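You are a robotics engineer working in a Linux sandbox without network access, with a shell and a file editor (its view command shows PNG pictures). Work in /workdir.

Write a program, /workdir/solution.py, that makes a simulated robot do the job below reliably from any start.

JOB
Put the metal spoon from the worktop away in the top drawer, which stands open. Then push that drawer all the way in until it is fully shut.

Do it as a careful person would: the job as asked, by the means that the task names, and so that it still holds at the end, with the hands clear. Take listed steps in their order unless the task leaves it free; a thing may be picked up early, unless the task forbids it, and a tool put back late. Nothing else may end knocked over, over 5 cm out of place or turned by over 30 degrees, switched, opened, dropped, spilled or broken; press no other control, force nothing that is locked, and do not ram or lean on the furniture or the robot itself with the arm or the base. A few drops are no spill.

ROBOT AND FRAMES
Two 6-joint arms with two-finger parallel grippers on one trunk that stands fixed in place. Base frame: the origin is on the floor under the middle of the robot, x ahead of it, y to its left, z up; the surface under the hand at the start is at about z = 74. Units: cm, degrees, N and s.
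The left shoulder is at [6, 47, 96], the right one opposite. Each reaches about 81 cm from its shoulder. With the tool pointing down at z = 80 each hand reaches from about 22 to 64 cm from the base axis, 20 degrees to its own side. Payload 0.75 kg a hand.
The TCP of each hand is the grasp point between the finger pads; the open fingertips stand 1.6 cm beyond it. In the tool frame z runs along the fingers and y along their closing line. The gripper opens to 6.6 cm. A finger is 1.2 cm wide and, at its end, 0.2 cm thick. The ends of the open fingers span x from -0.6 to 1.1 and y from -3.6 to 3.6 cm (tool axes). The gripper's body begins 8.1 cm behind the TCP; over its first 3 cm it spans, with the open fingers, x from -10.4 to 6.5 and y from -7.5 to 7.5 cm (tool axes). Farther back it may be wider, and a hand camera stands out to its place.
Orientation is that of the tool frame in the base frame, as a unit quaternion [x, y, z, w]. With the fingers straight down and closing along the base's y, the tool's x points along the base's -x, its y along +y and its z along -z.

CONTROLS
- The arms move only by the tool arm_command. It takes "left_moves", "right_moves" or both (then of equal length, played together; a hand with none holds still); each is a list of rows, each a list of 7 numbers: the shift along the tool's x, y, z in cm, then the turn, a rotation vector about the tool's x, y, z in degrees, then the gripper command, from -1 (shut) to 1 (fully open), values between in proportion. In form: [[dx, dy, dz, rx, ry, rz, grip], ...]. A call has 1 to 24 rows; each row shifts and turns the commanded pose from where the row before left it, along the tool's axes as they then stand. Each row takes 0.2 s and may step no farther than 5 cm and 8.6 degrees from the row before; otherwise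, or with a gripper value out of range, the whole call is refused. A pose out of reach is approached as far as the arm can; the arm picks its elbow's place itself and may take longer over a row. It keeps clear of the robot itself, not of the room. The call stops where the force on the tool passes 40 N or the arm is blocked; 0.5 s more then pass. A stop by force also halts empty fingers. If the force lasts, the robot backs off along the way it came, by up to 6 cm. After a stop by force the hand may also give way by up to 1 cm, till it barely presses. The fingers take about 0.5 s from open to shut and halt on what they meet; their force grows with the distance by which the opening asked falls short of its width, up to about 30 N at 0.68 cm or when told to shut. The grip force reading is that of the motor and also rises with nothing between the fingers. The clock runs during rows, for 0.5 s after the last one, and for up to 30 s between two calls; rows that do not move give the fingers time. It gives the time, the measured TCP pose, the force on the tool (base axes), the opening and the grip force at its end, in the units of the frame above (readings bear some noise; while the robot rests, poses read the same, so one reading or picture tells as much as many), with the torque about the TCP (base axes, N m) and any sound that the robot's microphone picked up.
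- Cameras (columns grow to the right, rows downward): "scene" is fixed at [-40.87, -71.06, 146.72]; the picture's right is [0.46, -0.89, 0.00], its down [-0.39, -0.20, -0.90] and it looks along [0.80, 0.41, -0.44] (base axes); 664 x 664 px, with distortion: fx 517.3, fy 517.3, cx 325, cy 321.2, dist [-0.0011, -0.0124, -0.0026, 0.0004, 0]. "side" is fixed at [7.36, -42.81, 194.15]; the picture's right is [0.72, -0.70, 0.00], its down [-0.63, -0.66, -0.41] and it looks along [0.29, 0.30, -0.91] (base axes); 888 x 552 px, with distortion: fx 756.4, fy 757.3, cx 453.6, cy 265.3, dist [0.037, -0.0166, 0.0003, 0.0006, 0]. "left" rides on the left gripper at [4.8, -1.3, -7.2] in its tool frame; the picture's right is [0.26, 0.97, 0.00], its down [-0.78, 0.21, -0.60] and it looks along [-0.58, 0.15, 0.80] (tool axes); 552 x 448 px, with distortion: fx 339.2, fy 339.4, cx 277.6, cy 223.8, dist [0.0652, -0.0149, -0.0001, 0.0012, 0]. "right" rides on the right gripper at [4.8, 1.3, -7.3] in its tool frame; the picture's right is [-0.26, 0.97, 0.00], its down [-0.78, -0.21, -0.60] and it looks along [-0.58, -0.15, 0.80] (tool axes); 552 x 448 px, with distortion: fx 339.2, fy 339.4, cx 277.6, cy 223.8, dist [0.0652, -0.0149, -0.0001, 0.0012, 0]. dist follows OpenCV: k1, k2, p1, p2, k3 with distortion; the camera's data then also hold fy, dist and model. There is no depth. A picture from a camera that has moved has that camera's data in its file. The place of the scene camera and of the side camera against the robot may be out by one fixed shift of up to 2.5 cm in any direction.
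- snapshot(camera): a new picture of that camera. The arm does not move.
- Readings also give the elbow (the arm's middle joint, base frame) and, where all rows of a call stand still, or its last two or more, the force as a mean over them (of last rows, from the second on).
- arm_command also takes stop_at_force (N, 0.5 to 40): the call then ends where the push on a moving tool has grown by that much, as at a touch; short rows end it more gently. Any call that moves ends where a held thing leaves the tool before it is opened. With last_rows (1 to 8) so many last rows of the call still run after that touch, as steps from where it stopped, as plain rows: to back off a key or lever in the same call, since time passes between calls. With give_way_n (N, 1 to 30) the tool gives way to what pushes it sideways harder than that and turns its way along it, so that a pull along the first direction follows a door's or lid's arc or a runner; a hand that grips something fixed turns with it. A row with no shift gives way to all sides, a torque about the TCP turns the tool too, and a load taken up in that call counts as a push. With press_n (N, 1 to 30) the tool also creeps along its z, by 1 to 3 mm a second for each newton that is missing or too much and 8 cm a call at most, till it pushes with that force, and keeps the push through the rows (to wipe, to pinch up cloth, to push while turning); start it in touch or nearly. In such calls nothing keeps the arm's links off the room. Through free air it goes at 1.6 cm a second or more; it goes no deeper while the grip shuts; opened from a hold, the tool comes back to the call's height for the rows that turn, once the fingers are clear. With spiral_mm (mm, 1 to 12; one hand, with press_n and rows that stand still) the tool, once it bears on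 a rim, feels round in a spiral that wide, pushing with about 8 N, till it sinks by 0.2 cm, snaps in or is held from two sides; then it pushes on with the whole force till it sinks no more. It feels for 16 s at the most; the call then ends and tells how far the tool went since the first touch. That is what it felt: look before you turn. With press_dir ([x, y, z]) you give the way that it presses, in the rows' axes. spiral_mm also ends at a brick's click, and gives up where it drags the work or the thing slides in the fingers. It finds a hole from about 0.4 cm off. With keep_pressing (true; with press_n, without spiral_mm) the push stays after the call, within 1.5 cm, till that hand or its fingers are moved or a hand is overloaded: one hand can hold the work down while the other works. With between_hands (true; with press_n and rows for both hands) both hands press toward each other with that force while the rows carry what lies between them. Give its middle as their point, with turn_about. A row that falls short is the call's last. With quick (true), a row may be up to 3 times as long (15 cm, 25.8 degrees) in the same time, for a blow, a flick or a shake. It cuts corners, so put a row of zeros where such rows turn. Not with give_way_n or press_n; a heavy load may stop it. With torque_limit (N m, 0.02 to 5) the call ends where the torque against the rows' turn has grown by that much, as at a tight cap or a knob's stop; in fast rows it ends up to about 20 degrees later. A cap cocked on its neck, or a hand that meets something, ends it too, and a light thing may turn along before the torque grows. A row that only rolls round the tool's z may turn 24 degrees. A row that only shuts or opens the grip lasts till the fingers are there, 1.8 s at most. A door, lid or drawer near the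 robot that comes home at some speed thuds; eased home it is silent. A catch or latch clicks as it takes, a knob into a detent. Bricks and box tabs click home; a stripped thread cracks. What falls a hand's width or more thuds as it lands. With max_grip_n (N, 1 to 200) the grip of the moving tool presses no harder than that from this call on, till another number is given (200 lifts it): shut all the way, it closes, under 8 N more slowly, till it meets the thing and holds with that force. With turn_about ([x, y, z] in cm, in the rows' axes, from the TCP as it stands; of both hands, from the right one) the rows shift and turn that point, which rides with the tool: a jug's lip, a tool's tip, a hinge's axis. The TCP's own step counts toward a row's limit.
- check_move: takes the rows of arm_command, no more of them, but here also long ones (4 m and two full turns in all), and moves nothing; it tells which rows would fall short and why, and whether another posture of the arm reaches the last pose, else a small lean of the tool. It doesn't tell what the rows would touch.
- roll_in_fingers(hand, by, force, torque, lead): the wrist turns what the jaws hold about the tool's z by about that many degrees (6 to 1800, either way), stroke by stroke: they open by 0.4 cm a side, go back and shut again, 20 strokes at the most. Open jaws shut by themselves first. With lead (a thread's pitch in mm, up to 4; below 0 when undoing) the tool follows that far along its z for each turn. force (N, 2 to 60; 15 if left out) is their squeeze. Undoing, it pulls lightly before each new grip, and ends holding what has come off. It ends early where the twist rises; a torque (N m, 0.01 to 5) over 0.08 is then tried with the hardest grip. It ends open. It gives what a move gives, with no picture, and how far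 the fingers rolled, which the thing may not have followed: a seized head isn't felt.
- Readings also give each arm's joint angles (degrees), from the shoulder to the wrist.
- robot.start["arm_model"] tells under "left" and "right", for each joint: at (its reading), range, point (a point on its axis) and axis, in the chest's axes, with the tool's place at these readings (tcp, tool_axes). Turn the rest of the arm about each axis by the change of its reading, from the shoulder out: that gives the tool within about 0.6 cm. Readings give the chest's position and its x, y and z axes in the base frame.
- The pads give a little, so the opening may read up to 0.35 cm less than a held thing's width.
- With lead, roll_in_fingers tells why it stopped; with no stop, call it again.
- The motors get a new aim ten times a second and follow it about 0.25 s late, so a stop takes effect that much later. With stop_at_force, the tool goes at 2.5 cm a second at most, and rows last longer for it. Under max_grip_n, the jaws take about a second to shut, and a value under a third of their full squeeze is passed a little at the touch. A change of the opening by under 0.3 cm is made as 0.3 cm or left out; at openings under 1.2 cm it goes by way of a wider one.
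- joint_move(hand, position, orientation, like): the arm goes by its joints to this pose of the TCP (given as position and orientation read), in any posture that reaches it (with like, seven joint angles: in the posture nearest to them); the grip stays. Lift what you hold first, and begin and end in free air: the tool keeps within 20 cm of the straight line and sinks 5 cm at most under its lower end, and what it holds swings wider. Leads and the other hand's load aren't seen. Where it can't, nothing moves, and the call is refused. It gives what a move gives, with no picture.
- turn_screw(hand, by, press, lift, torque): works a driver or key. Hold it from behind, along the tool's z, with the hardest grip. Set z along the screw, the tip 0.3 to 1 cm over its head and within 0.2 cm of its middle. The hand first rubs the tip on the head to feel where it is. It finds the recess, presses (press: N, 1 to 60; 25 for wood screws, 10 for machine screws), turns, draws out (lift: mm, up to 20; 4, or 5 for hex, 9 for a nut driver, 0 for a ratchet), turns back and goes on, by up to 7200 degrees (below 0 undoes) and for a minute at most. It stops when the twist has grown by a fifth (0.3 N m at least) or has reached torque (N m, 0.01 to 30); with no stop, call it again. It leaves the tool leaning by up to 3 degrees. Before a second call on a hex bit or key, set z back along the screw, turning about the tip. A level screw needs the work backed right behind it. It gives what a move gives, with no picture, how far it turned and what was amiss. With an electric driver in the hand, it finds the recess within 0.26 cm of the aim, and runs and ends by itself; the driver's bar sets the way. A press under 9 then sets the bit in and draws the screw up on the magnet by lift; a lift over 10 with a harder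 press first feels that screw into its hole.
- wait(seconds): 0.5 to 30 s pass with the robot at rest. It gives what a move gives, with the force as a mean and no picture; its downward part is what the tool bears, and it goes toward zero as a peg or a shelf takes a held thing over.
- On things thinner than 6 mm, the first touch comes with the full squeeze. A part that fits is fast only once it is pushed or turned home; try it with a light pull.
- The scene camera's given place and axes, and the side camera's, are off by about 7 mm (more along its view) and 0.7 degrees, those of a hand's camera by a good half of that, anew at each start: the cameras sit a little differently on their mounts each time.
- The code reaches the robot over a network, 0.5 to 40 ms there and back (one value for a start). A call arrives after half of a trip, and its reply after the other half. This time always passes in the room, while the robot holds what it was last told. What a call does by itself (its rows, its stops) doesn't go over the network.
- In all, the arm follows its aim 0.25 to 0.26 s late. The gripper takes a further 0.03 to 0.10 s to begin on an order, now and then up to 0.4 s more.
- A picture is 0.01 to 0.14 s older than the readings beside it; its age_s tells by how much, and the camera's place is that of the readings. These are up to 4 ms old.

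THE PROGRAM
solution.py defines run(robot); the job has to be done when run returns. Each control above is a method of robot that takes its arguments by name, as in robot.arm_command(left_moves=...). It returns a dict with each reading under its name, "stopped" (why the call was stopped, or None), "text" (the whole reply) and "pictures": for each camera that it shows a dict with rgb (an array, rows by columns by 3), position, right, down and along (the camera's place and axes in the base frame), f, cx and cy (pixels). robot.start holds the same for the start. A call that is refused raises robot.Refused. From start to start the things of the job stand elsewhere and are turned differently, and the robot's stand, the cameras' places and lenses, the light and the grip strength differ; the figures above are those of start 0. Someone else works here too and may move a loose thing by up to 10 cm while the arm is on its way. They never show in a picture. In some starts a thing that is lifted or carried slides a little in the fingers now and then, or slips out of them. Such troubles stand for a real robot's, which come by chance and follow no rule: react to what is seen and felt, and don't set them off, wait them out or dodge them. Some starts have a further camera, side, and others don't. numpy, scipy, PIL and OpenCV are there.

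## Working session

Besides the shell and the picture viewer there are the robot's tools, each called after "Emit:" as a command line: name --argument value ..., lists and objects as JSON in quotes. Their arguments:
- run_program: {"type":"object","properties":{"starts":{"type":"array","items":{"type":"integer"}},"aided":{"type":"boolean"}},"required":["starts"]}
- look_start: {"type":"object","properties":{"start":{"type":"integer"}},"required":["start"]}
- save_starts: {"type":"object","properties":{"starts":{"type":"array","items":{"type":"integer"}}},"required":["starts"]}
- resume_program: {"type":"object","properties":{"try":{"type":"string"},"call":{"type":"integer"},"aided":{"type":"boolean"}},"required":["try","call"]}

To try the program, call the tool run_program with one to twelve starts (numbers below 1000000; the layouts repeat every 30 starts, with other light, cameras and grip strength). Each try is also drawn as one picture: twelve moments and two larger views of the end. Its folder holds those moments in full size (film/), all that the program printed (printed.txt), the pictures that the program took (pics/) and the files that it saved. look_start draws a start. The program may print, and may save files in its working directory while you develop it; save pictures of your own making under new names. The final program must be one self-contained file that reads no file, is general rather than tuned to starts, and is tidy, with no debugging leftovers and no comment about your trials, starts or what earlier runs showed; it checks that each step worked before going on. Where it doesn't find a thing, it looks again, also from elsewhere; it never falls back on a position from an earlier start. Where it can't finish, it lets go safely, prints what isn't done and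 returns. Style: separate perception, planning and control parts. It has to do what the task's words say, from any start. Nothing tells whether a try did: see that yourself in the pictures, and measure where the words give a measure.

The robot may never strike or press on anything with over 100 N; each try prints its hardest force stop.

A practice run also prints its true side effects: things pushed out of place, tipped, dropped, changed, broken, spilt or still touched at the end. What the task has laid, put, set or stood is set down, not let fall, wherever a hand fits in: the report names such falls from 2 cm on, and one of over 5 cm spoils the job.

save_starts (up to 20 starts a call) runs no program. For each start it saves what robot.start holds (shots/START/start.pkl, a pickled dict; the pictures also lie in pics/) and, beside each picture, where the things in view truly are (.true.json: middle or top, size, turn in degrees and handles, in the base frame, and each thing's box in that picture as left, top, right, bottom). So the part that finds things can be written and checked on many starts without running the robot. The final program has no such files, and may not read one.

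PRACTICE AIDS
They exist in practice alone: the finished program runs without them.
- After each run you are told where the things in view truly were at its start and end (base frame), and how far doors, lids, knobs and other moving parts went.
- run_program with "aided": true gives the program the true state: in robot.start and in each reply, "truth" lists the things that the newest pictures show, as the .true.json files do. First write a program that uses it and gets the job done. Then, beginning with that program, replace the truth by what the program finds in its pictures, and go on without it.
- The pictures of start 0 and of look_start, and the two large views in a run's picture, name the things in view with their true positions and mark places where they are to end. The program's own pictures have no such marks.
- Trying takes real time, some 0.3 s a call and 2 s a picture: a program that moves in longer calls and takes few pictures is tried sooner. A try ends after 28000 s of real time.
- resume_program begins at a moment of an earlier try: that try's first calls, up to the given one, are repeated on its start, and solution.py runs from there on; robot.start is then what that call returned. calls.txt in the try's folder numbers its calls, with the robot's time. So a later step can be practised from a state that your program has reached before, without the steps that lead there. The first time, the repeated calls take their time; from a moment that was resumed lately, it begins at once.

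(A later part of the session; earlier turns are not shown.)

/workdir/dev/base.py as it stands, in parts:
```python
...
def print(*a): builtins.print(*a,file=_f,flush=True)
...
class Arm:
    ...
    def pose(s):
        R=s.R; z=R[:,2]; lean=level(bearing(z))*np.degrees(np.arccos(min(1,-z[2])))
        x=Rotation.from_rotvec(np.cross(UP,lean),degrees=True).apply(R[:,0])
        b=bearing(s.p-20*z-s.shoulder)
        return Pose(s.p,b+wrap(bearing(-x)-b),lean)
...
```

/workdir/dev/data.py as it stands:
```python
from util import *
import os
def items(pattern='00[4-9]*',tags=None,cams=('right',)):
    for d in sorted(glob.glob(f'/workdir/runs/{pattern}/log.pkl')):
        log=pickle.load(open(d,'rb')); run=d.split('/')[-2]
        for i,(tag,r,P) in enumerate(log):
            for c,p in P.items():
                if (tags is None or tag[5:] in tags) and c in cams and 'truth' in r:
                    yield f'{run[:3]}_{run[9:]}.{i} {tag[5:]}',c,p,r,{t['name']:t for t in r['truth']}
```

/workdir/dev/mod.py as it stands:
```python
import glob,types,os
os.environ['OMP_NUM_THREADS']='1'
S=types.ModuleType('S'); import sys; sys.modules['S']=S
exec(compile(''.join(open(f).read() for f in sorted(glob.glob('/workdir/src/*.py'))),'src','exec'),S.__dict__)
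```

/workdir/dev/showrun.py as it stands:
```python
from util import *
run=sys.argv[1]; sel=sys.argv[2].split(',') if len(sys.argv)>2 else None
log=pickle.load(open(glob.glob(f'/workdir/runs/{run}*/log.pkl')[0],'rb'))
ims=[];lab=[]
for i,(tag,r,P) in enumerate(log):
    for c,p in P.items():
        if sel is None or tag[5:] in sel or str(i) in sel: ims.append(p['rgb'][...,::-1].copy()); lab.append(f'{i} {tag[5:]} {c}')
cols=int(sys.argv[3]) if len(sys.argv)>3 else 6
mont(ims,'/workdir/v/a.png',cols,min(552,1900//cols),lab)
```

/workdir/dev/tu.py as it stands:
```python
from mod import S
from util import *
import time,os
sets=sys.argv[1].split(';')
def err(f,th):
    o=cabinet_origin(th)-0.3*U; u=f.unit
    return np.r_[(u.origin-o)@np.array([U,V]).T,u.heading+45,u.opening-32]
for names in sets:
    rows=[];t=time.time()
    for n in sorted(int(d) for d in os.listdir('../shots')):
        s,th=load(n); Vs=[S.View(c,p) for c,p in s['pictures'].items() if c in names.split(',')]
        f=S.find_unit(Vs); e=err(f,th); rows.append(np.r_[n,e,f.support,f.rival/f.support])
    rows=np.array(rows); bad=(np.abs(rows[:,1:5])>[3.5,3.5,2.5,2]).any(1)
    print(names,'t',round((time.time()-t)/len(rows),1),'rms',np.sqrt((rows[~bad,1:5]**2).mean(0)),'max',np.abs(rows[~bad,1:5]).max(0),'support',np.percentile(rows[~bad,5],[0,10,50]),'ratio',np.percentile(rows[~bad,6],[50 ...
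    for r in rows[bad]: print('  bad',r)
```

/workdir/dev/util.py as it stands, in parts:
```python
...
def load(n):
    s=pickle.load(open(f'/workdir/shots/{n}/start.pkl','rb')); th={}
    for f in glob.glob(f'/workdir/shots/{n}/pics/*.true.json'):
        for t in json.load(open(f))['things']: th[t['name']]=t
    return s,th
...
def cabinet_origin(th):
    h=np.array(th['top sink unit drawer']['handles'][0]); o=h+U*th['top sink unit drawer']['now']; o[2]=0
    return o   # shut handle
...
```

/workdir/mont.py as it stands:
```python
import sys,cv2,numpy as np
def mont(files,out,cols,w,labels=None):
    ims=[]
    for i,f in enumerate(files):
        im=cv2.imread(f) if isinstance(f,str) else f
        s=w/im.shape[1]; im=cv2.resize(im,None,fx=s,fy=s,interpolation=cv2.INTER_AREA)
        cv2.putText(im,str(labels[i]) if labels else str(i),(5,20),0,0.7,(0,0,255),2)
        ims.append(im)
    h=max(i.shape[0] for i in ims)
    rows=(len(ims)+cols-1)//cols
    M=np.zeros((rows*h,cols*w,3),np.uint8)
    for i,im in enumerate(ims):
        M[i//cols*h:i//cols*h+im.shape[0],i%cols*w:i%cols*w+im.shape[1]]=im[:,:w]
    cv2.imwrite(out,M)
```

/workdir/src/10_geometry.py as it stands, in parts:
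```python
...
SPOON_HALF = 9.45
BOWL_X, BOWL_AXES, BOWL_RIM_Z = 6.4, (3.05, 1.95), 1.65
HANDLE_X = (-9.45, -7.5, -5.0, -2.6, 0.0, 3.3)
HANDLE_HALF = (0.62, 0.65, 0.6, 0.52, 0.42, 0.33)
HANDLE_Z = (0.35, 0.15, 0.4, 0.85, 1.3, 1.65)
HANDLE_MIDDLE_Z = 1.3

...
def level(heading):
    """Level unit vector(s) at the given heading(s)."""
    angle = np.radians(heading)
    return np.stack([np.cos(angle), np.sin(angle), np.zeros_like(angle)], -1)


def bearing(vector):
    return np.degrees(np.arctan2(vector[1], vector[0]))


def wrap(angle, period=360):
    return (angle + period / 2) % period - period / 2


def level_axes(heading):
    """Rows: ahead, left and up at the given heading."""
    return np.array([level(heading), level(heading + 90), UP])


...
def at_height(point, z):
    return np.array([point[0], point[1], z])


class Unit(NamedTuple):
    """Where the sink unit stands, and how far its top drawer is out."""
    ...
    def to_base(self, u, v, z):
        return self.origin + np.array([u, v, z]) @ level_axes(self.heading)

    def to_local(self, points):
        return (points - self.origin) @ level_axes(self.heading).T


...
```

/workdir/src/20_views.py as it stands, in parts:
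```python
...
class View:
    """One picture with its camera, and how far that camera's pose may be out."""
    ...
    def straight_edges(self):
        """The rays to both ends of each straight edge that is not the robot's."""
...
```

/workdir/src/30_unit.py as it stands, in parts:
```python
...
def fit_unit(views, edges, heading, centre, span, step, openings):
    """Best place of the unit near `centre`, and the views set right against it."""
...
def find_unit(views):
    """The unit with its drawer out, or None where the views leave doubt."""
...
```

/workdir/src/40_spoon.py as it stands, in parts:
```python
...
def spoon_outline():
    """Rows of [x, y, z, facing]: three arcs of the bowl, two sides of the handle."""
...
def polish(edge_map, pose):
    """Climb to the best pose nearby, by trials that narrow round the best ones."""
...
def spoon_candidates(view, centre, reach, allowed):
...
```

View /workdir/v/a.png

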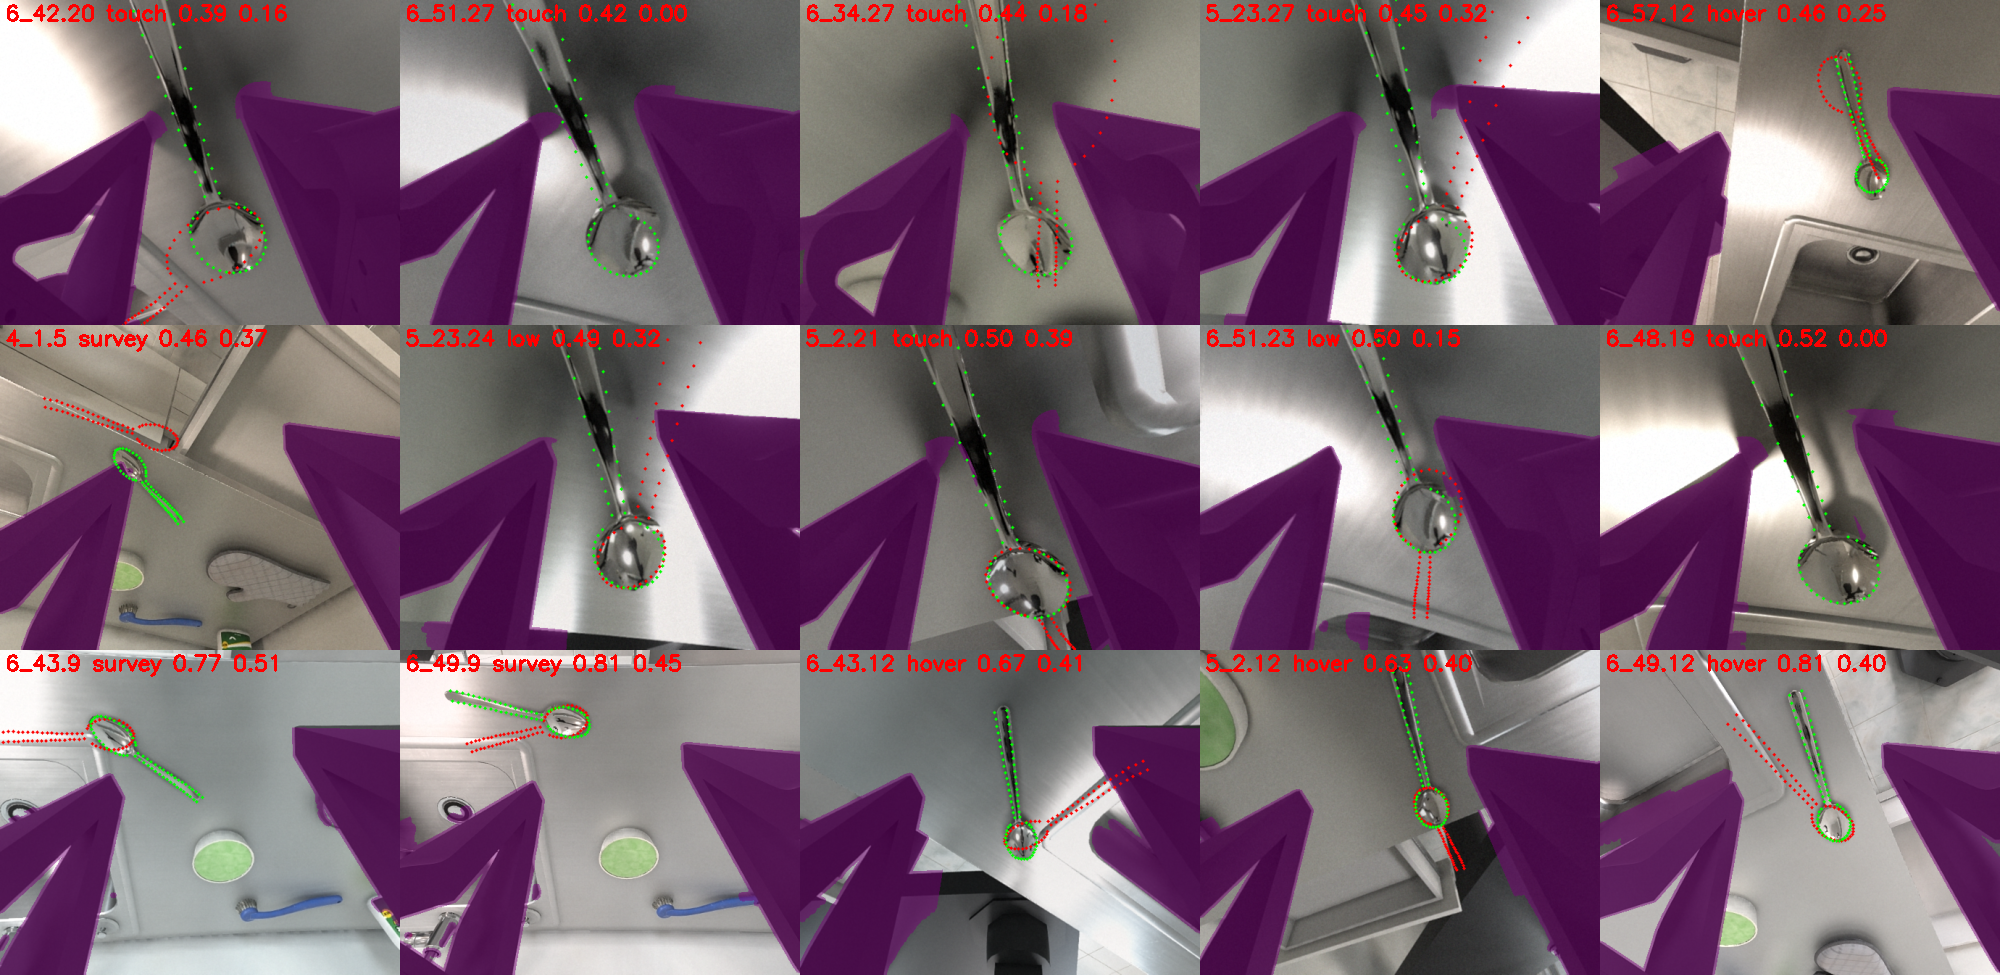

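```bash
cd /workdir/dev; cat > t10.py <<'EOF'
from data import *
from mod import S
from scipy.optimize import minimize
E=[]
for name,c,p,r,th in items(tags=['touch','low','mid','hover','placed']):
    sp=th['spoon']; g=np.array(sp['centre']); z=76.8 if g[2]<85 else 91
    v=S.View(c,p,r)
    em,f=S.spoon_candidates(v,S.at_height(g,z),12.5,lambda P:np.linalg.norm(P[...,:2]-g[:2],axis=-1)<10)
    if f and f[0].score>0.38 and abs(S.wrap(f[0].heading-sp['yaw']))<16:
        em.loose=em.grid=None; em.tight=em.tight.astype(np.float16); E.append([em,f[0].pose,name.split()[1]])
E=E[::2]+[e for e in E[1::2] if e[2]=='touch']
print(len(E))
x0=np.array([*S.HANDLE_HALF,*S.HANDLE_Z,S.BOWL_X,*S.BOWL_AXES,S.BOWL_RIM_Z])
def setm(x):
    S.HANDLE_HALF=x[:6];S.HANDLE_Z=x[6:12];S.BOWL_X=x[12];S.BOWL_AXES=x[13:15];S.BOWL_RIM_Z=x[15]
    S.OUTLINE,S.OUTLINE_PARTS=S.spoon_outline(); S.BESIDE=S.OUTLINE+1.3*np.pad(S.level(S.OUTLINE[:,3]),((0,0),(0,1)))
def total(x,rep=False):
    setm(x); out=[S.polish(e[0],e[1]) for e in E]
    if rep:
        for t in ('touch','low','mid','hover','placed'): print(t,np.mean([[o.score,*o.pose[3:]] for o,e in zip(out,E) if e[2]==t],0),end=' ')
        print()
    return np.mean([o.score for o in out])
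I=np.eye(16)
dirs=[I[:6].sum(0)*0.05,I[:3].sum(0)*0.04,I[3:6].sum(0)*0.04,I[8:12].sum(0)*.2,I[9:11].sum(0)*.2,I[12]*.15,I[13]*.1,I[14]*.06,I[15]*.2]
x=x0.copy(); best=total(x,True)
for it in range(3):
    for d in dirs:
        for s in (-1,1):
            f=total(x+s*d)
            if f>best+0.0008: best=f; x=x+s*d; break
    print(best,x); total(x,True)
EOF
time python t10.py
```

```text
47
touch [ 0.53 -0.9   1.1 ] low [ 0.55 -0.63 -0.09] mid [ 0.68 -0.33  1.77] hover [ 0.66 -0.07  0.41] placed [0.66 0.23 0.35] 
0.6154295388115406 [0.57 0.6  0.55 0.43 0.33 0.24 0.35 0.15 0.2  0.65 1.1  1.45 6.4  3.05 1.95 1.45]
touch [ 0.55 -0.63  0.99] low [ 0.57 -0.5   0.27] mid [ 0.69 -0.13  1.24] hover [0.66 0.13 0.09] placed [0.65 0.14 0.35] 
0.6211100425976573 [0.52 0.55 0.5  0.38 0.28 0.19 0.35 0.15 0.2  0.65 1.1  1.45 6.25 3.05 1.89 1.25]
touch [ 0.58 -0.27  0.74] low [ 0.58 -0.03 -0.22] mid [0.69 0.21 0.6 ] hover [0.65 0.29 1.27] placed [0.63 0.78 1.59] 
0.625048902921465 [0.52 0.55 0.5  0.38 0.28 0.19 0.35 0.15 0.2  0.65 1.1  1.45 6.25 3.15 1.95 1.25]
touch [ 0.58 -0.4   0.7 ] low [ 0.58 -0.25 -0.58] mid [ 0.69 -0.03  0.6 ] hover [0.66 0.15 0.64] placed [0.65 0.35 1.43] 
real	1m15.166s
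user	1m22.561s
sys	0m1.061s
```

```bash
cd /workdir; python - <<'EOF'
s=open('src/10_geometry.py').read()
s=s.replace("6.4, (3.05, 1.95), 1.65","6.3, (3.15, 1.95), 1.35").replace("(0.62, 0.65, 0.6, 0.52, 0.42, 0.33)","(0.55, 0.57, 0.52, 0.4, 0.3, 0.22)").replace("(0.35, 0.15, 0.4, 0.85, 1.3, 1.65)","(0.35, 0.15, 0.25, 0.65, 1.1, 1.4)").replace("HANDLE_MIDDLE_Z = 1.3","HANDLE_MIDDLE_Z = 1.1")
open('src/10_geometry.py','w').write(s)
EOF
cd dev; cat > t11.py <<'EOF'
from data import *
ims=[];lab=[]
for pat in ('006_start34','006_start42','006_start57','006_start51','005_start23','006_start36'):
  for name,c,p,r,th in items(pat,tags=['closed','held']):
    ims.append(p['rgb'][...,::-1].copy()); lab.append(f"{name[4:]} w={r['right_gripper_width']} t{th['spoon']['tilt']}")
mont(ims[:30],'/workdir/v/a.png',5,380,lab)
EOF
python t11.py; grep -E "close|lift|carry|lower|press|open" ../runs/006_start{34,42,57}/trace.txt | cut -c17-200
```

```text
t34/trace.txt:press   t=22.7 p=[ 45.61 -39.94  93.34] h=17 ln=[0. 0.] F=[4.1, 0.3, 6.4] w=4.29 q=[10. 12. 99.  0. 69. -7.] dr=32.0 sp=[45.5, -39.8, 91.9],17 
t34/trace.txt:press   t=24.8 p=[ 45.62 -39.96  92.59] h=17 ln=[0. 0.] F=[-0.2, -0.8, 7.4] w=4.29 q=[ 10.  13. 100.   0.  67.  -8.] dr=32.0 sp=[45.5, -39.8, 91.9],17 
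t34/trace.txt:press   t=26.9 p=[ 45.62 -39.96  92.59] h=17 ln=[0. 0.] F=[0.0, 0.1, 7.0] w=4.29 q=[ 10.  13. 100.   0.  67.  -8.] dr=32.0 sp=[45.5, -39.8, 91.9],17 
t34/trace.txt:close   t=29.1 p=[ 45.38 -39.98  92.63] h=17 ln=[-0. -0.] F=[-5.3, -2.0, 0.2] w=0.0 q=[ 10.  13. 100.   0.  68.  -7.] dr=32.0 sp=[45.3, -39.6, 92.6],91 
t34/trace.txt:lift    t=30.7 p=[ 45.17 -39.95  98.05] h=17 ln=[-2. -1.] F=[-1.0, -0.9, -9.9] w=0.0 q=[10. 10. 92. -0. 80. -7.] dr=32.0 sp=[45.1, -39.6, 98.0],91 
t34/trace.txt:carry   t=34.5 p=[ 43.42 -12.91  99.47] h=45 ln=[ 2. -0.] F=[-18.0, -18.1, -8.7] w=0.0 q=[43. 30. 59. -1. 90. -2.] dr=32.0 sp=[43.2, -12.7, 99.5],89 
t34/trace.txt:lower   t=37.4 p=[ 43.38 -12.52  82.39] h=45 ln=[1. 0.] F=[4.1, 3.9, 5.6] w=0.0 q=[43. 39. 77. -0. 63. -2.] dr=32.0 sp=[43.1, -12.1, 82.5],90 
t34/trace.txt:press   t=39.6 p=[ 43.35 -12.56  79.88] h=45 ln=[1. 0.] F=[1.0, 0.9, 4.0] w=0.0 q=[43. 42. 78. -1. 60. -2.] dr=32.0 sp=[43.1, -12.1, 80.0],90 
t34/trace.txt:press   t=41.8 p=[ 43.49 -12.45  78.23] h=45 ln=[1. 0.] F=[1.1, 0.0, 13.0] w=0.0 q=[43. 43. 78. -1. 58. -2.] dr=32.0 sp=[43.2, -12.0, 78.3],89 
t34/trace.txt:press   t=43.9 p=[ 43.48 -12.45  78.23] h=45 ln=[1. 0.] F=[1.5, 0.4, 10.3] w=0.0 q=[43. 43. 78. -1. 58. -2.] dr=32.0 sp=[43.2, -12.0, 78.3],89 
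t34/trace.txt:open    t=46.1 p=[ 43.57 -12.55  78.28] h=45 ln=[1. 0.] F=[-1.4, -2.4, -0.4] w=3.29 q=[43. 43. 78. -1. 58. -2.] dr=32.04 sp=[42.9, -11.7, 77.6],4 
t42/trace.txt:press   t=15.6 p=[ 40.55 -45.93  94.21] h=-60 ln=[1. 1.] F=[2.6, 0.3, 6.5] w=4.3 q=[  1.   1. 112.   1.  66.  61.] dr=32.0 sp=[40.5, -45.9, 91.9],0 
t42/trace.txt:press   t=17.7 p=[ 40.64 -45.95  92.64] h=-60 ln=[1. 1.] F=[5.3, 0.1, 12.8] w=4.33 q=[  1.   3. 113.   1.  63.  61.] dr=32.0 sp=[40.5, -45.9, 91.9],0 
t42/trace.txt:press   t=19.9 p=[ 40.63 -45.96  92.63] h=-60 ln=[1. 1.] F=[3.9, 1.1, 12.0] w=4.3 q=[  1.   3. 113.   1.  63.  61.] dr=32.0 sp=[40.5, -45.9, 91.9],0 
t42/trace.txt:close   t=21.9 p=[ 40.58 -45.93  92.65] h=-60 ln=[1. 1.] F=[-0.4, 0.3, 1.7] w=0.5 q=[  1.   3. 113.   1.  63.  61.] dr=32.0 sp=[40.6, -45.8, 91.9],1 
t42/trace.txt:lift    t=23.4 p=[ 40.37 -45.96  98.34] h=-60 ln=[-2. -0.] F=[0.0, -1.3, -10.2] w=0.5 q=[  2.   0. 105.   0.  77.  62.] dr=32.0 sp=[40.3, -45.8, 97.6],3 
t42/trace.txt:carry   t=28.8 p=[ 44.52 -18.24  99.45] h=45 ln=[ 2. -0.] F=[-15.6, -12.4, -8.6] w=0.42 q=[37. 24. 68. -1. 86. -8.] dr=32.0 sp=[44.4, -18.7, 99.0],60 
t42/trace.txt:carry   t=29.9 p=[ 43.03 -12.94  98.92] h=45 ln=[ 2. -1.] F=[-15.8, -15.6, -7.6] w=0.42 q=[43. 30. 61. -2. 89. -2.] dr=32.0 sp=[43.0, -13.5, 98.5],61 
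t42/trace.txt:lower   t=32.8 p=[ 43.42 -12.18  83.21] h=46 ln=[1. 1.] F=[2.2, 2.6, 10.5] w=0.42 q=[43. 39. 76. -0. 64. -2.] dr=32.0 sp=[43.4, -12.8, 82.7],41 
t42/trace.txt:press   t=34.9 p=[ 43.33 -12.25  83.04] h=46 ln=[1. 0.] F=[3.0, 4.2, 10.5] w=0.42 q=[43. 39. 76. -0. 64. -2.] dr=32.0 sp=[43.4, -12.8, 82.5],39 
t42/trace.txt:press   t=37.0 p=[ 43.32 -12.26  82.93] h=45 ln=[1. 1.] F=[2.7, 4.2, 10.0] w=0.4 q=[43. 39. 76.  0. 64. -2.] dr=32.0 sp=[43.4, -12.8, 82.4],39 
t42/trace.txt:open    t=38.8 p=[ 43.29 -12.24  82.92] h=45 ln=[1. 1.] F=[-1.1, -0.4, 0.7] w=3.3 q=[43. 39. 76.  0. 64. -2.] dr=32.0 sp=[42.6, -14.2, 77.7],17 
t57/trace.txt:press   t=19.0 p=[ 51.12 -44.13  94.08] h=-103 ln=[1. 0.] F=[10.1, 0.3, 3.4] w=4.29 q=[  4.  20.  86.   0.  73. 106.] dr=32.0 sp=[51.1, -44.2, 91.9],0 
t57/trace.txt:press   t=21.1 p=[ 51.3  -44.17  92.58] h=-103 ln=[2. 0.] F=[3.6, 0.1, 11.9] w=4.31 q=[  4.  20.  88.   0.  69. 106.] dr=32.0 sp=[51.1, -44.2, 91.9],0 
t57/trace.txt:press   t=23.3 p=[ 51.3  -44.17  92.58] h=-103 ln=[2. 0.] F=[4.3, 0.0, 9.4] w=4.29 q=[  3.  20.  88.   0.  69. 106.] dr=32.0 sp=[51.1, -44.2, 91.9],0 
t57/trace.txt:close   t=25.6 p=[ 51.25 -44.21  92.58] h=-103 ln=[2. 0.] F=[-2.4, -1.2, 4.0] w=0.49 q=[  4.  20.  88.   0.  69. 106.] dr=32.0 sp=[51.3, -44.2, 91.9],2 
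t57/trace.txt:lift    t=27.1 p=[ 51.06 -44.19  98.23] h=-103 ln=[-2. -0.] F=[-7.3, -0.8, -8.9] w=0.13 q=[  4.  20.  77.   0.  84. 106.] dr=32.0 sp=[51.5, -44.0, 97.9],94 
t57/trace.txt:carry   t=32.5 p=[ 47.35 -28.92  99.28] h=45 ln=[ 0. -1.] F=[-6.6, -3.1, -7.3] w=0.13 q=[ 24.  19.  77.  -1.  84. -21.] dr=32.0 sp=[46.8, -28.8, 98.9],100 
t57/trace.txt:carry   t=34.8 p=[ 43.16 -12.99  98.92] h=45 ln=[ 2. -0.] F=[-17.0, -15.6, -7.5] w=0.13 q=[43. 30. 60. -1. 89. -2.] dr=32.0 sp=[42.6, -13.1, 98.6],100 
t57/trace.txt:lower   t=37.8 p=[ 43.47 -12.39  82.69] h=45 ln=[1. 0.] F=[3.4, 2.5, 5.9] w=0.13 q=[43. 40. 76. -0. 64. -2.] dr=32.0 sp=[43.0, -12.5, 82.4],100 
t57/trace.txt:press   t=39.9 p=[ 43.45 -12.42  80.62] h=45 ln=[ 1. -0.] F=[1.9, 1.6, 5.9] w=0.13 q=[43. 41. 76. -0. 62. -2.] dr=32.0 sp=[42.9, -12.6, 80.2],98 
t57/trace.txt:press   t=42.0 p=[ 43.5  -12.39  78.86] h=45 ln=[1. 0.] F=[1.8, 2.1, 5.8] w=0.15 q=[43. 43. 77. -0. 60. -2.] dr=32.0 sp=[43.0, -12.6, 78.6],98 
t57/trace.txt:press   t=44.2 p=[ 43.65 -12.33  78.37] h=45 ln=[1. 0.] F=[0.5, -0.8, 10.9] w=0.13 q=[43. 44. 77. -0. 59. -2.] dr=32.0 sp=[43.2, -12.5, 78.2],100 
t57/trace.txt:press   t=46.3 p=[ 43.65 -12.34  78.36] h=45 ln=[1. 0.] F=[0.9, -0.5, 9.8] w=0.13 q=[43. 44. 77. -0. 59. -2.] dr=32.0 sp=[43.2, -12.5, 78.2],101 
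t57/trace.txt:open    t=47.6 p=[ 43.3  -11.98  78.26] h=45 ln=[0. 1.] F=[-1.9, 0.3, 8.9] w=3.31 q=[43. 44. 77.  0. 59. -2.] dr=31.82 sp=[42.2, -11.6, 77.6],8 
```

View /workdir/v/a.png

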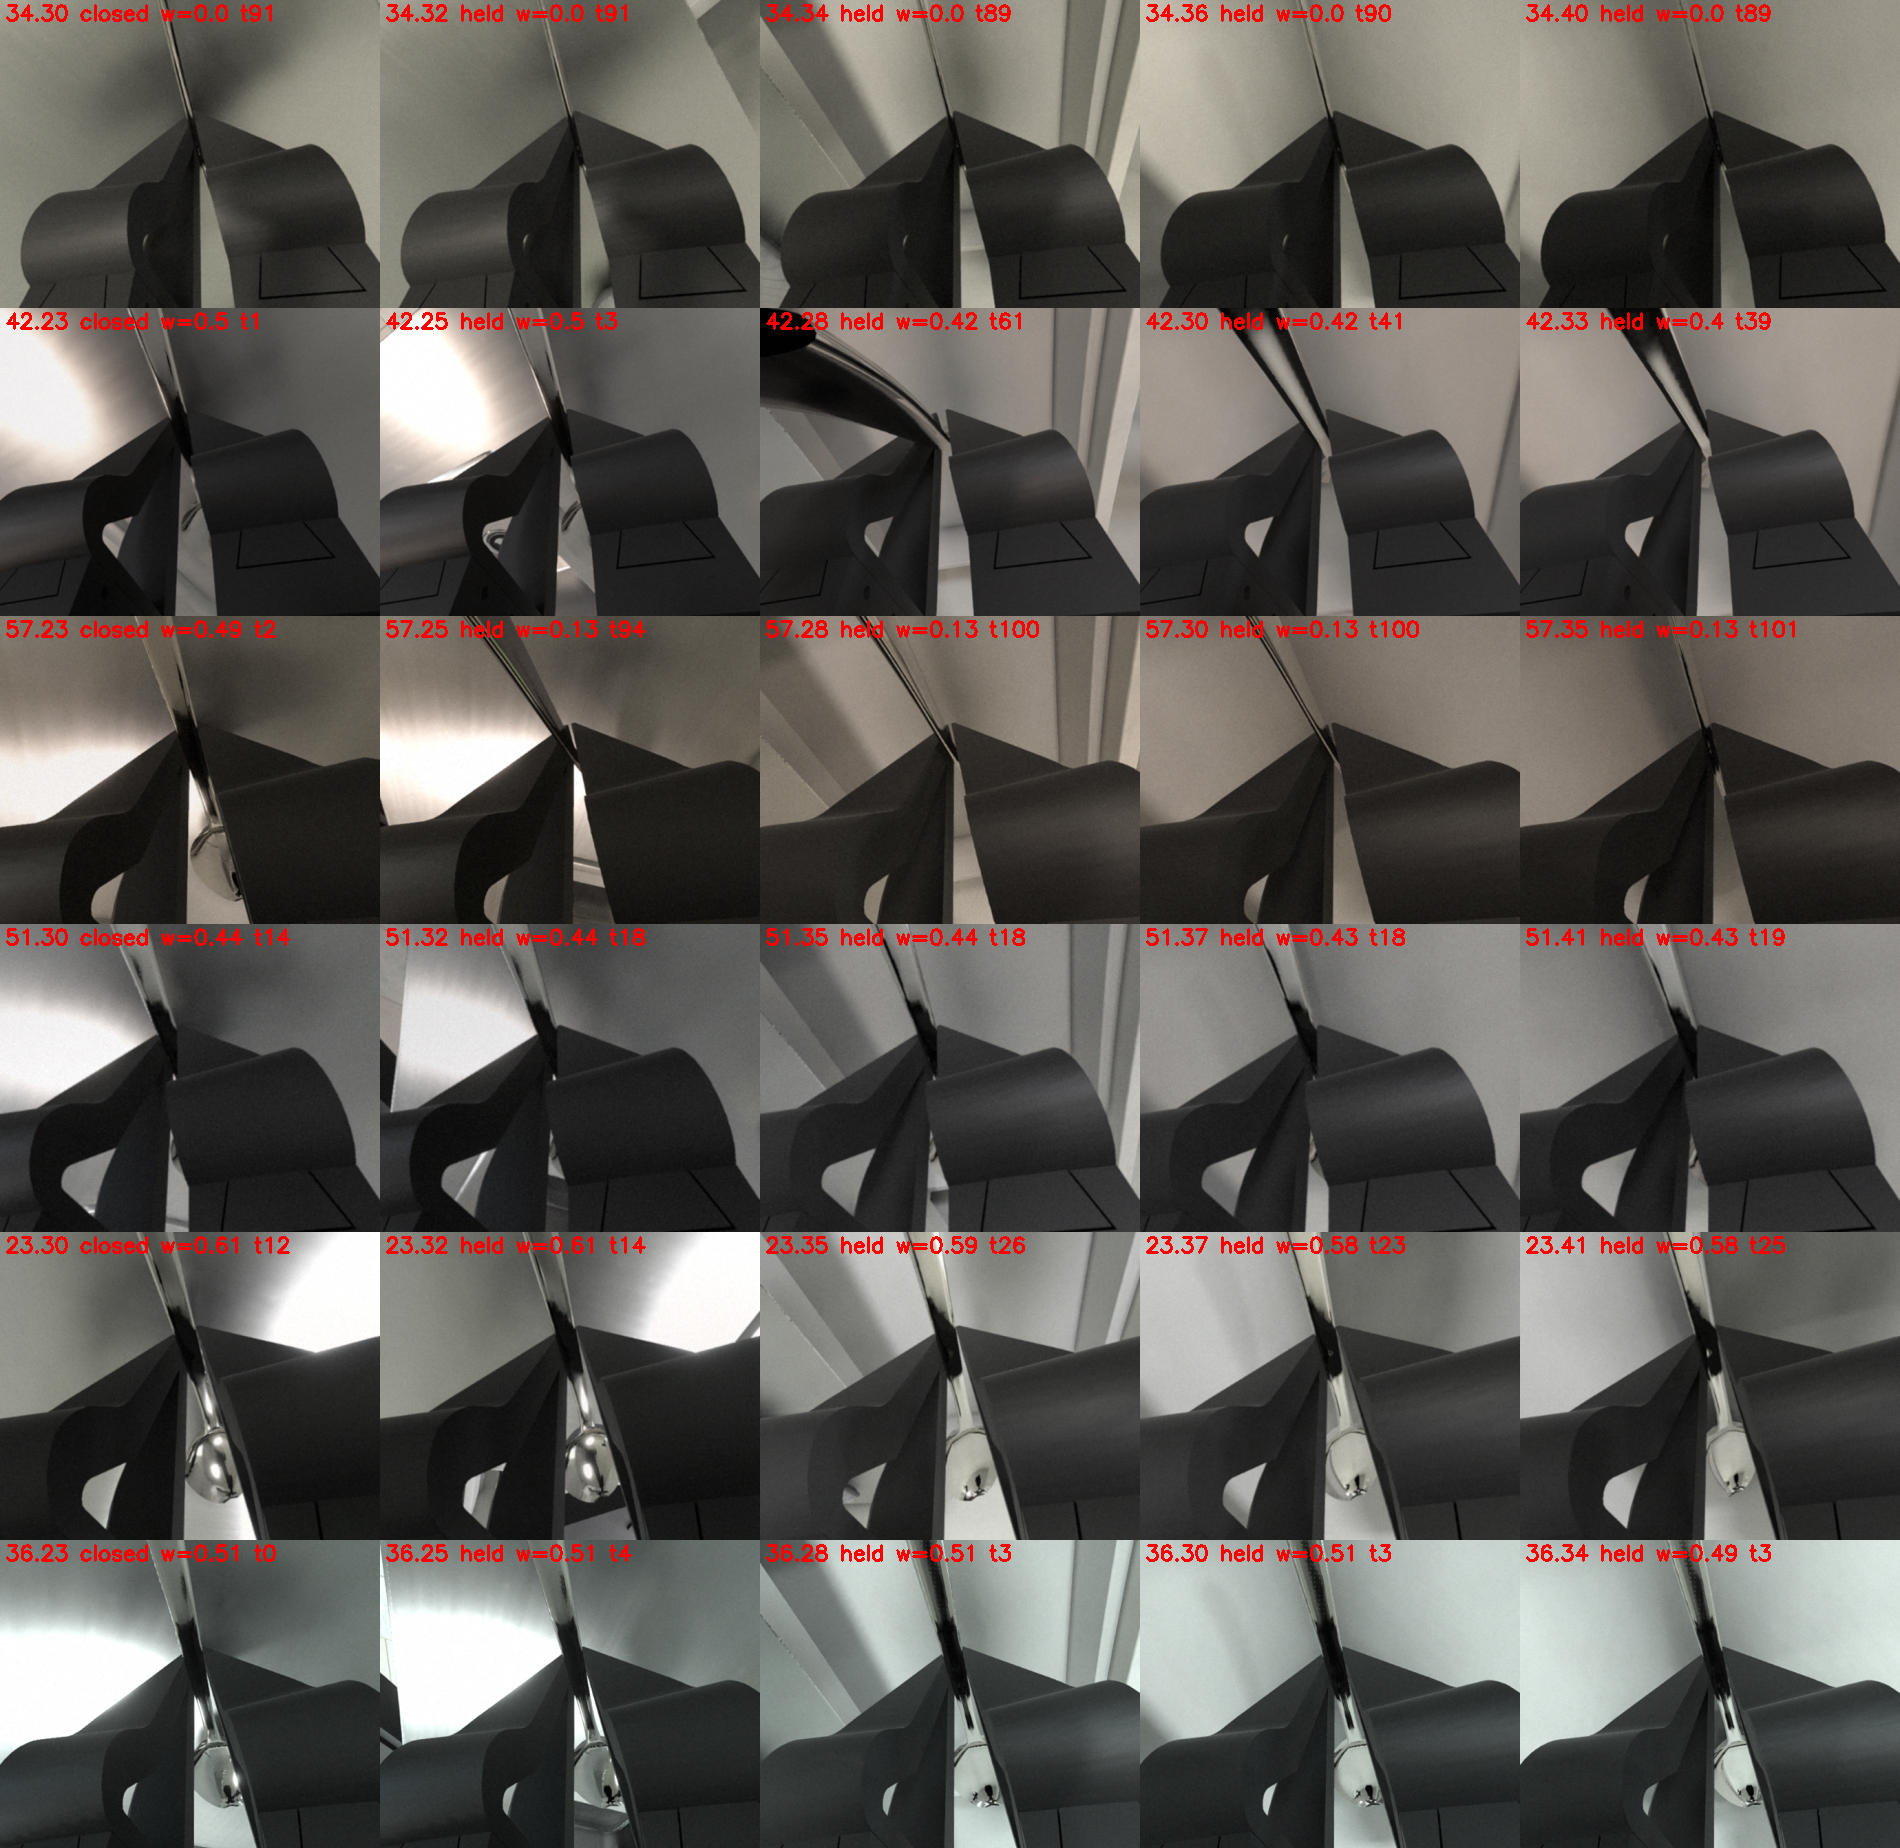

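```bash
cd /workdir/dev; cat > t12.py <<'EOF'
from util import *
from mod import S
ims=[];lab=[]
for n in range(30):
    s,th=load(n); sp=th['spoon']; g=np.array(sp['centre']); un=S.Unit(cabinet_origin(th)-0.3*U,-45,32)
    def allowed(P):
        u,w,_=np.moveaxis(un.to_local(P),-1,0)
        return (u>-3)&(u<50)&(w<33)&((w>-44)|(u<12))
    out=[]
    for c in ('scene','side'):
        v=S.View(c,s['pictures'][c],s)
        em,f=S.spoon_candidates(v,un.to_base(20,-22,91),32,allowed)
        ok=[np.hypot(*(q.middle-g)[:2])<7 and abs(S.wrap(q.heading-sp['yaw']))<16 for q in f]
        out+=[max([q.score for q,o in zip(f,ok) if o==k],default=0) for k in (True,False)]
    A=S.level_axes(sp['yaw'])
    near={k[:9]:(A@(np.array(t['centre'])-g))[:2].round(0).tolist() for k,t in th.items() if k!='spoon' and 'centre' in t and 'drawer' not in k and np.linalg.norm((np.array(t['centre'])-g)[:2])<30}
    print(n,np.array(out),un.to_local(g)[:2].round(0),round(S.wrap(sp['yaw']-S.bearing(g-[6,-47,0]))),round(np.linalg.norm((g-[6,-47,0])[:2])),near)
print(th.keys())
EOF
python t12.py
```

```text
0 [0.25 0.27 0.62 0.35] [ 11. -24.] 131 44 {}
1 [0.48 0.34 0.75 0.  ] [  7. -27.] 178 44 {}
2 [0.   0.23 0.37 0.36] [ 11. -36.] 127 35 {'tub of di': [-12.0, -20.0]}
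3 [0.47 0.   0.   0.31] [ 10. -19.] -146 47 {'tub of di': [1.0, 18.0], 'oven glov': [-26.0, 12.0]}
4 [0.71 0.   0.66 0.  ] [ 10. -33.] 9 37 {'tub of di': [20.0, -4.0]}
5 [0.63 0.   0.49 0.33] [ 16. -30.] 8 43 {'tub of di': [15.0, -7.0]}
6 [0.58 0.   0.38 0.  ] [ 11. -24.] -109 44 {'tub of di': [13.0, 16.0]}
7 [0.56 0.39 0.74 0.  ] [ 12. -31.] 139 40 {}
8 [0.58 0.36 0.   0.36] [ 10. -23.] 126 45 {'tub of di': [-21.0, 1.0]}
9 [0.67 0.   0.28 0.21] [ 12. -18.] 81 54 {'tub of di': [-19.0, -7.0]}
10 [0.62 0.   0.4  0.  ] [ 15. -29.] 61 43 {}
11 [0.   0.24 0.59 0.  ] [ 16. -21.] 107 50 {'tub of di': [-17.0, -8.0]}
12 [0.   0.21 0.52 0.  ] [  8. -34.] -62 35 {'tub of di': [15.0, 19.0]}
13 [0.   0.24 0.74 0.42] [ 13. -35.] -173 38 {'tub of di': [-21.0, 6.0]}
14 [0.41 0.27 0.57 0.  ] [  4. -27.] 37 37 {'tub of di': [5.0, -24.0]}
15 [0.6  0.33 0.5  0.  ] [ 10. -24.] -35 47 {}
16 [0.32 0.28 0.56 0.  ] [ 13. -24.] -124 50 {'tub of di': [1.0, 14.0]}
17 [0.69 0.   0.27 0.34] [ 11. -28.] 31 45 {'tub of di': [9.0, -13.0]}
18 [0.   0.27 0.   0.23] [ 17. -28.] -106 48 {}
19 [0.45 0.39 0.3  0.2 ] [  5. -41.] 38 27 {}
20 [0.71 0.31 0.53 0.  ] [ 12. -34.] 13 41 {}
21 [0.18 0.18 0.41 0.  ] [ 15. -21.] -89 48 {}
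22 [0.18 0.32 0.54 0.33] [ 10. -35.] -49 36 {}
23 [0.66 0.   0.51 0.29] [ 10. -31.] 162 45 {}
24 [0.67 0.   0.49 0.  ] [  7. -25.] -106 46 {}
25 [0.42 0.2  0.49 0.  ] [ 11. -22.] 53 46 {'tub of di': [-11.0, -18.0]}
26 [0.3  0.23 0.56 0.  ] [  7. -18.] -96 47 {}
27 [0.57 0.   0.72 0.  ] [ 15. -26.] -107 45 {}
28 [0.   0.27 0.47 0.33] [ 10. -22.] 107 49 {'tub of di': [-24.0, -9.0]}
29 [0.53 0.   0.38 0.28] [  9. -31.] 7 41 {}
dict_keys(['spoon', 'top sink unit drawer inside', 'top sink unit drawer'])
```

```bash
cd /workdir/dev; sed -i 's/S.View(c,\(s\[.pictures.\]\[c\]\))/S.View(c,\1,s)/' tu.py; cat > t13.py <<'EOF'
from data import *
from mod import S
import time
print({(tuple(np.round(load(n)[0]['left_position'],-1)),tuple(np.round(load(n)[0]['right_position'],-1))) for n in range(30)})
print(np.array([[*load(n)[0]['left_position'],*load(n)[0]['right_position']] for n in range(0,30,3)]))
for d in sorted(glob.glob('/workdir/runs/00[56]*')):
    I=list(items(d.split('/')[-1],tags=['park','survey','ajar','shut'],cams=('left','right','scene')))
    th=I[1][4]; o=cabinet_origin(th)-0.3*U
    Vw={}
    for name,c,p,r,t in I: Vw.setdefault(name.split()[1]+c,[]).append(S.View(c,p,r))
    out=[]
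    for views in (Vw['parkleft']+Vw['surveyright'][:1]+Vw['surveyscene'], Vw['parkleft']+Vw['surveyright'][1:2]+Vw['surveyscene'],Vw['parkleft']+Vw['surveyright'][:3]+Vw['surveyscene']):
        f=S.find_unit(views); e=f.unit.origin-o
        out.append(f'{e@U:5.1f} {e@V:5.1f} h{f.unit.heading+45:5.1f} o{f.unit.opening-32:5.1f} s{f.support:5.0f} r{f.rival/f.support:.2f}')
    un=f.unit
    for views in (Vw['shutright'],Vw['shutleft'],Vw['shutright']+Vw['shutleft']+Vw['shutscene'],Vw['ajarleft']):
        g=S.fit_unit(views,[v.straight_edges() for v in views],un.heading,un.origin,5,0.5,np.arange(0,35,.5))
        out.append(f'{g.unit.opening:4.1f} {g.support:4.0f} {g.rival/g.support:.2f}')
    print(d[-7:],' | '.join(out))
EOF
python t13.py
```

```text
{((np.float64(30.0), np.float64(10.0), np.float64(110.0)), (np.float64(20.0), np.float64(-80.0), np.float64(110.0))), ((np.float64(30.0), np.float64(0.0), np.float64(110.0)), (np.float64(40.0), np.float64(-30.0), np.float64(110.0))), ((np.float64(30.0), np.float64(0.0), np.float64(110.0)), (np.float64(30.0), np.float64(-30.0), np.float64(110.0))), ((np.float64(30.0), np.float64(0.0), np.float64(110.0)), (np.float64(40.0), np.float64(-40.0), np.float64(110.0))), ((np.float64(30.0), np.float64(40.0), np.float64(110.0)), (np.float64(40.0), np.float64(-30.0), np.float64(110.0))), ((np.float64(30.0), np.float64(10.0), np.float64(110.0)), (np.float64(40.0), np.float64(-20.0), np.float64(110.0))), ((np.float64(30.0), np.float64(40.0), np.float64(110.0)), (np.float64(40.0), np.float64(-40.0), np.float64(110.0))), ((np.float64(30.0), np.float64(10.0), np.float64(110.0)), (np.float64(40.0), np.float64(-30.0), np.float64(110.0))), ((np.float64(30.0), np.float64(0.0), np.float64(110.0)), (np.float64(20.0), np.float64(-80.0), np.float64(110.0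))), ((np.float64(30.0), np.float64(40.0), np.float64(110.0)), (np.float64(30.0), np.float64(-30.0), np.float64(110.0))), ((np.float64(30.0), np.float64(10.0), np.float64(110.0)), (np.float64(30.0), np.float64(-30.0), np.float64(110.0))), ((np.float64(30.0), np.float64(40.0), np.float64(110.0)), (np.float64(30.0), np.float64(-20.0), np.float64(110.0))), ((np.float64(30.0), np.float64(40.0), np.float64(120.0)), (np.float64(30.0), np.float64(-30.0), np.float64(120.0))), ((np.float64(30.0), np.float64(10.0), np.float64(110.0)), (np.float64(30.0), np.float64(-20.0), np.float64(110.0)))}
[[ 28.43   5.7  107.79  23.96 -78.35 110.51]
 [ 29.01   1.25 107.72  38.74 -32.46 107.98]
 [ 28.91   2.72 107.73  35.82 -30.27 112.12]
 [ 28.15   7.25 107.78  36.96 -28.62 108.  ]
 [ 28.96   2.56 107.68  34.18 -32.14 111.61]
 [ 28.55   5.31 107.74  29.07 -20.23 113.81]
 [ 28.79   3.65 107.73  24.82 -77.77 107.47]
 [ 28.76   3.66 107.7   23.37 -78.53 107.49]
 [ 28.4    6.18 107.81  29.47 -19.68 113.72]
 [ 29.22  41.16 110.97  32.56 -26.25 111.19]]
_start2   0.8  -0.2 h -0.1 o  0.0 s  888 r0.89 |   2.1  -0.0 h -0.1 o  1.0 s  843 r0.87 |   0.5  -0.2 h -0.0 o  0.0 s 1346 r0.85 | 14.5  231 0.97 | 32.0  244 0.98 |  0.5  600 0.92 | 32.0  243 0.83
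start23   0.6  -0.7 h -0.0 o  0.5 s 1121 r0.88 |   0.9  -0.7 h -0.1 o  0.0 s 1093 r0.84 |   0.3  -0.8 h -0.0 o  0.0 s 1746 r0.82 | 14.5  270 0.96 | 33.0  206 0.97 |  3.5  719 0.96 | 34.5  210 0.96
_start9   0.8  -0.3 h -0.1 o  0.0 s 1205 r0.81 |   0.4  -0.3 h -0.1 o -0.5 s 1188 r0.77 |   0.7  -0.4 h -0.1 o  0.0 s 1778 r0.78 | 14.5  269 0.97 | 31.0  253 0.90 |  5.5  775 0.91 | 31.5  219 0.87
start33   0.4  -0.5 h -0.7 o  0.0 s 1001 r0.86 |   0.4  -0.5 h -0.6 o  0.0 s 1001 r0.82 |   3.6  -3.2 h -7.8 o  0.0 s  995 r0.84 | 14.5  276 0.97 | 31.0  239 0.94 | 20.0  412 0.98 | 32.0  199 0.96
start34  -0.4   0.3 h -0.2 o  0.0 s 1081 r0.91 |  -0.1  -0.8 h -0.2 o  0.0 s 1135 r0.81 |  -0.7  -0.7 h -0.2 o -0.5 s 1607 r0.85 | 13.5  258 0.95 | 31.0  213 0.87 |  5.5  725 0.97 | 32.0  234 0.92
start36   0.6  -1.1 h  0.4 o  0.5 s 1186 r0.90 |   0.1  -0.9 h  0.4 o  0.0 s 1208 r0.80 |  -0.3  -1.0 h  0.4 o  0.0 s 1767 r0.84 | 14.0  276 0.94 | 30.5  227 0.83 | 19.5  695 0.94 | 30.5  237 0.81
start42   2.0   0.1 h -0.8 o  1.0 s  904 r0.88 |   1.3   0.6 h -0.7 o  0.5 s  821 r0.84 |  -0.4   0.1 h -0.9 o -1.5 s 1318 r0.84 | 12.5  244 0.97 | 32.0  215 0.97 | 16.5  519 0.99 | 31.5  191 0.91
start43   0.6  -0.7 h -0.2 o  0.0 s  992 r0.89 |   0.2  -0.7 h -0.3 o  0.0 s 1031 r0.83 |   0.6  -0.4 h -0.3 o  0.0 s 1595 r0.84 | 15.0  298 0.99 | 30.5  210 0.99 |  0.0  680 0.97 | 31.0  182 0.96
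start48   1.2   1.1 h -0.0 o  0.5 s 1067 r0.85 |   0.6   0.6 h -0.1 o  0.0 s  985 r0.76 |   0.2   0.2 h  0.1 o  0.0 s 1445 r0.80 | 15.5  264 0.96 | 32.5  199 0.93 |  0.5  611 0.95 | 32.5  225 0.90
start49  -0.9   0.1 h -0.3 o -1.0 s  911 r0.88 |  -0.2  -0.8 h -0.4 o -1.0 s  883 r0.83 |  -0.9  -0.0 h -0.3 o -1.0 s 1440 r0.83 | 13.5  250 0.97 | 30.5  200 0.97 |  0.0  453 1.00 | 31.0  213 0.97
start51  -0.4  -2.1 h -0.1 o -0.5 s  904 r0.84 |   0.2  -1.7 h -0.2 o -0.5 s  826 r0.78 |  -0.1  -1.9 h  0.0 o -0.5 s 1276 r0.83 | 14.0  218 0.97 | 31.5  229 0.92 |  0.0  574 0.95 | 33.0  200 0.92
start54   1.4  -0.8 h  0.4 o  1.0 s 1145 r0.89 |   0.8  -0.9 h  0.3 o  0.5 s 1185 r0.84 |   0.6  -1.0 h  0.4 o  0.5 s 1740 r0.85 | 13.5  293 0.93 | 31.5  224 0.97 | 19.0  686 0.98 | 32.5  237 0.89
start57   1.2  -0.5 h  0.1 o  1.0 s 1108 r0.87 |   0.6  -0.9 h  0.1 o  0.5 s 1122 r0.87 |  -0.3  -0.7 h  0.2 o  0.0 s 1624 r0.85 | 14.0  246 0.97 |  1.0  230 0.98 |  5.5  717 0.96 | 32.5  187 0.93
```

```bash
cd /workdir/dev; python showrun.py 006_start33 ajar,shut 4; cp ../v/a.png /tmp/a1.png; python showrun.py 006_start54 ajar,shut 4; python -c "
import cv2,numpy as np
cv2.imwrite('/workdir/v/a.png',np.vstack([cv2.imread('/tmp/a1.png'),cv2.imread('/workdir/v/a.png')]))"
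```

```text
(no output)
```

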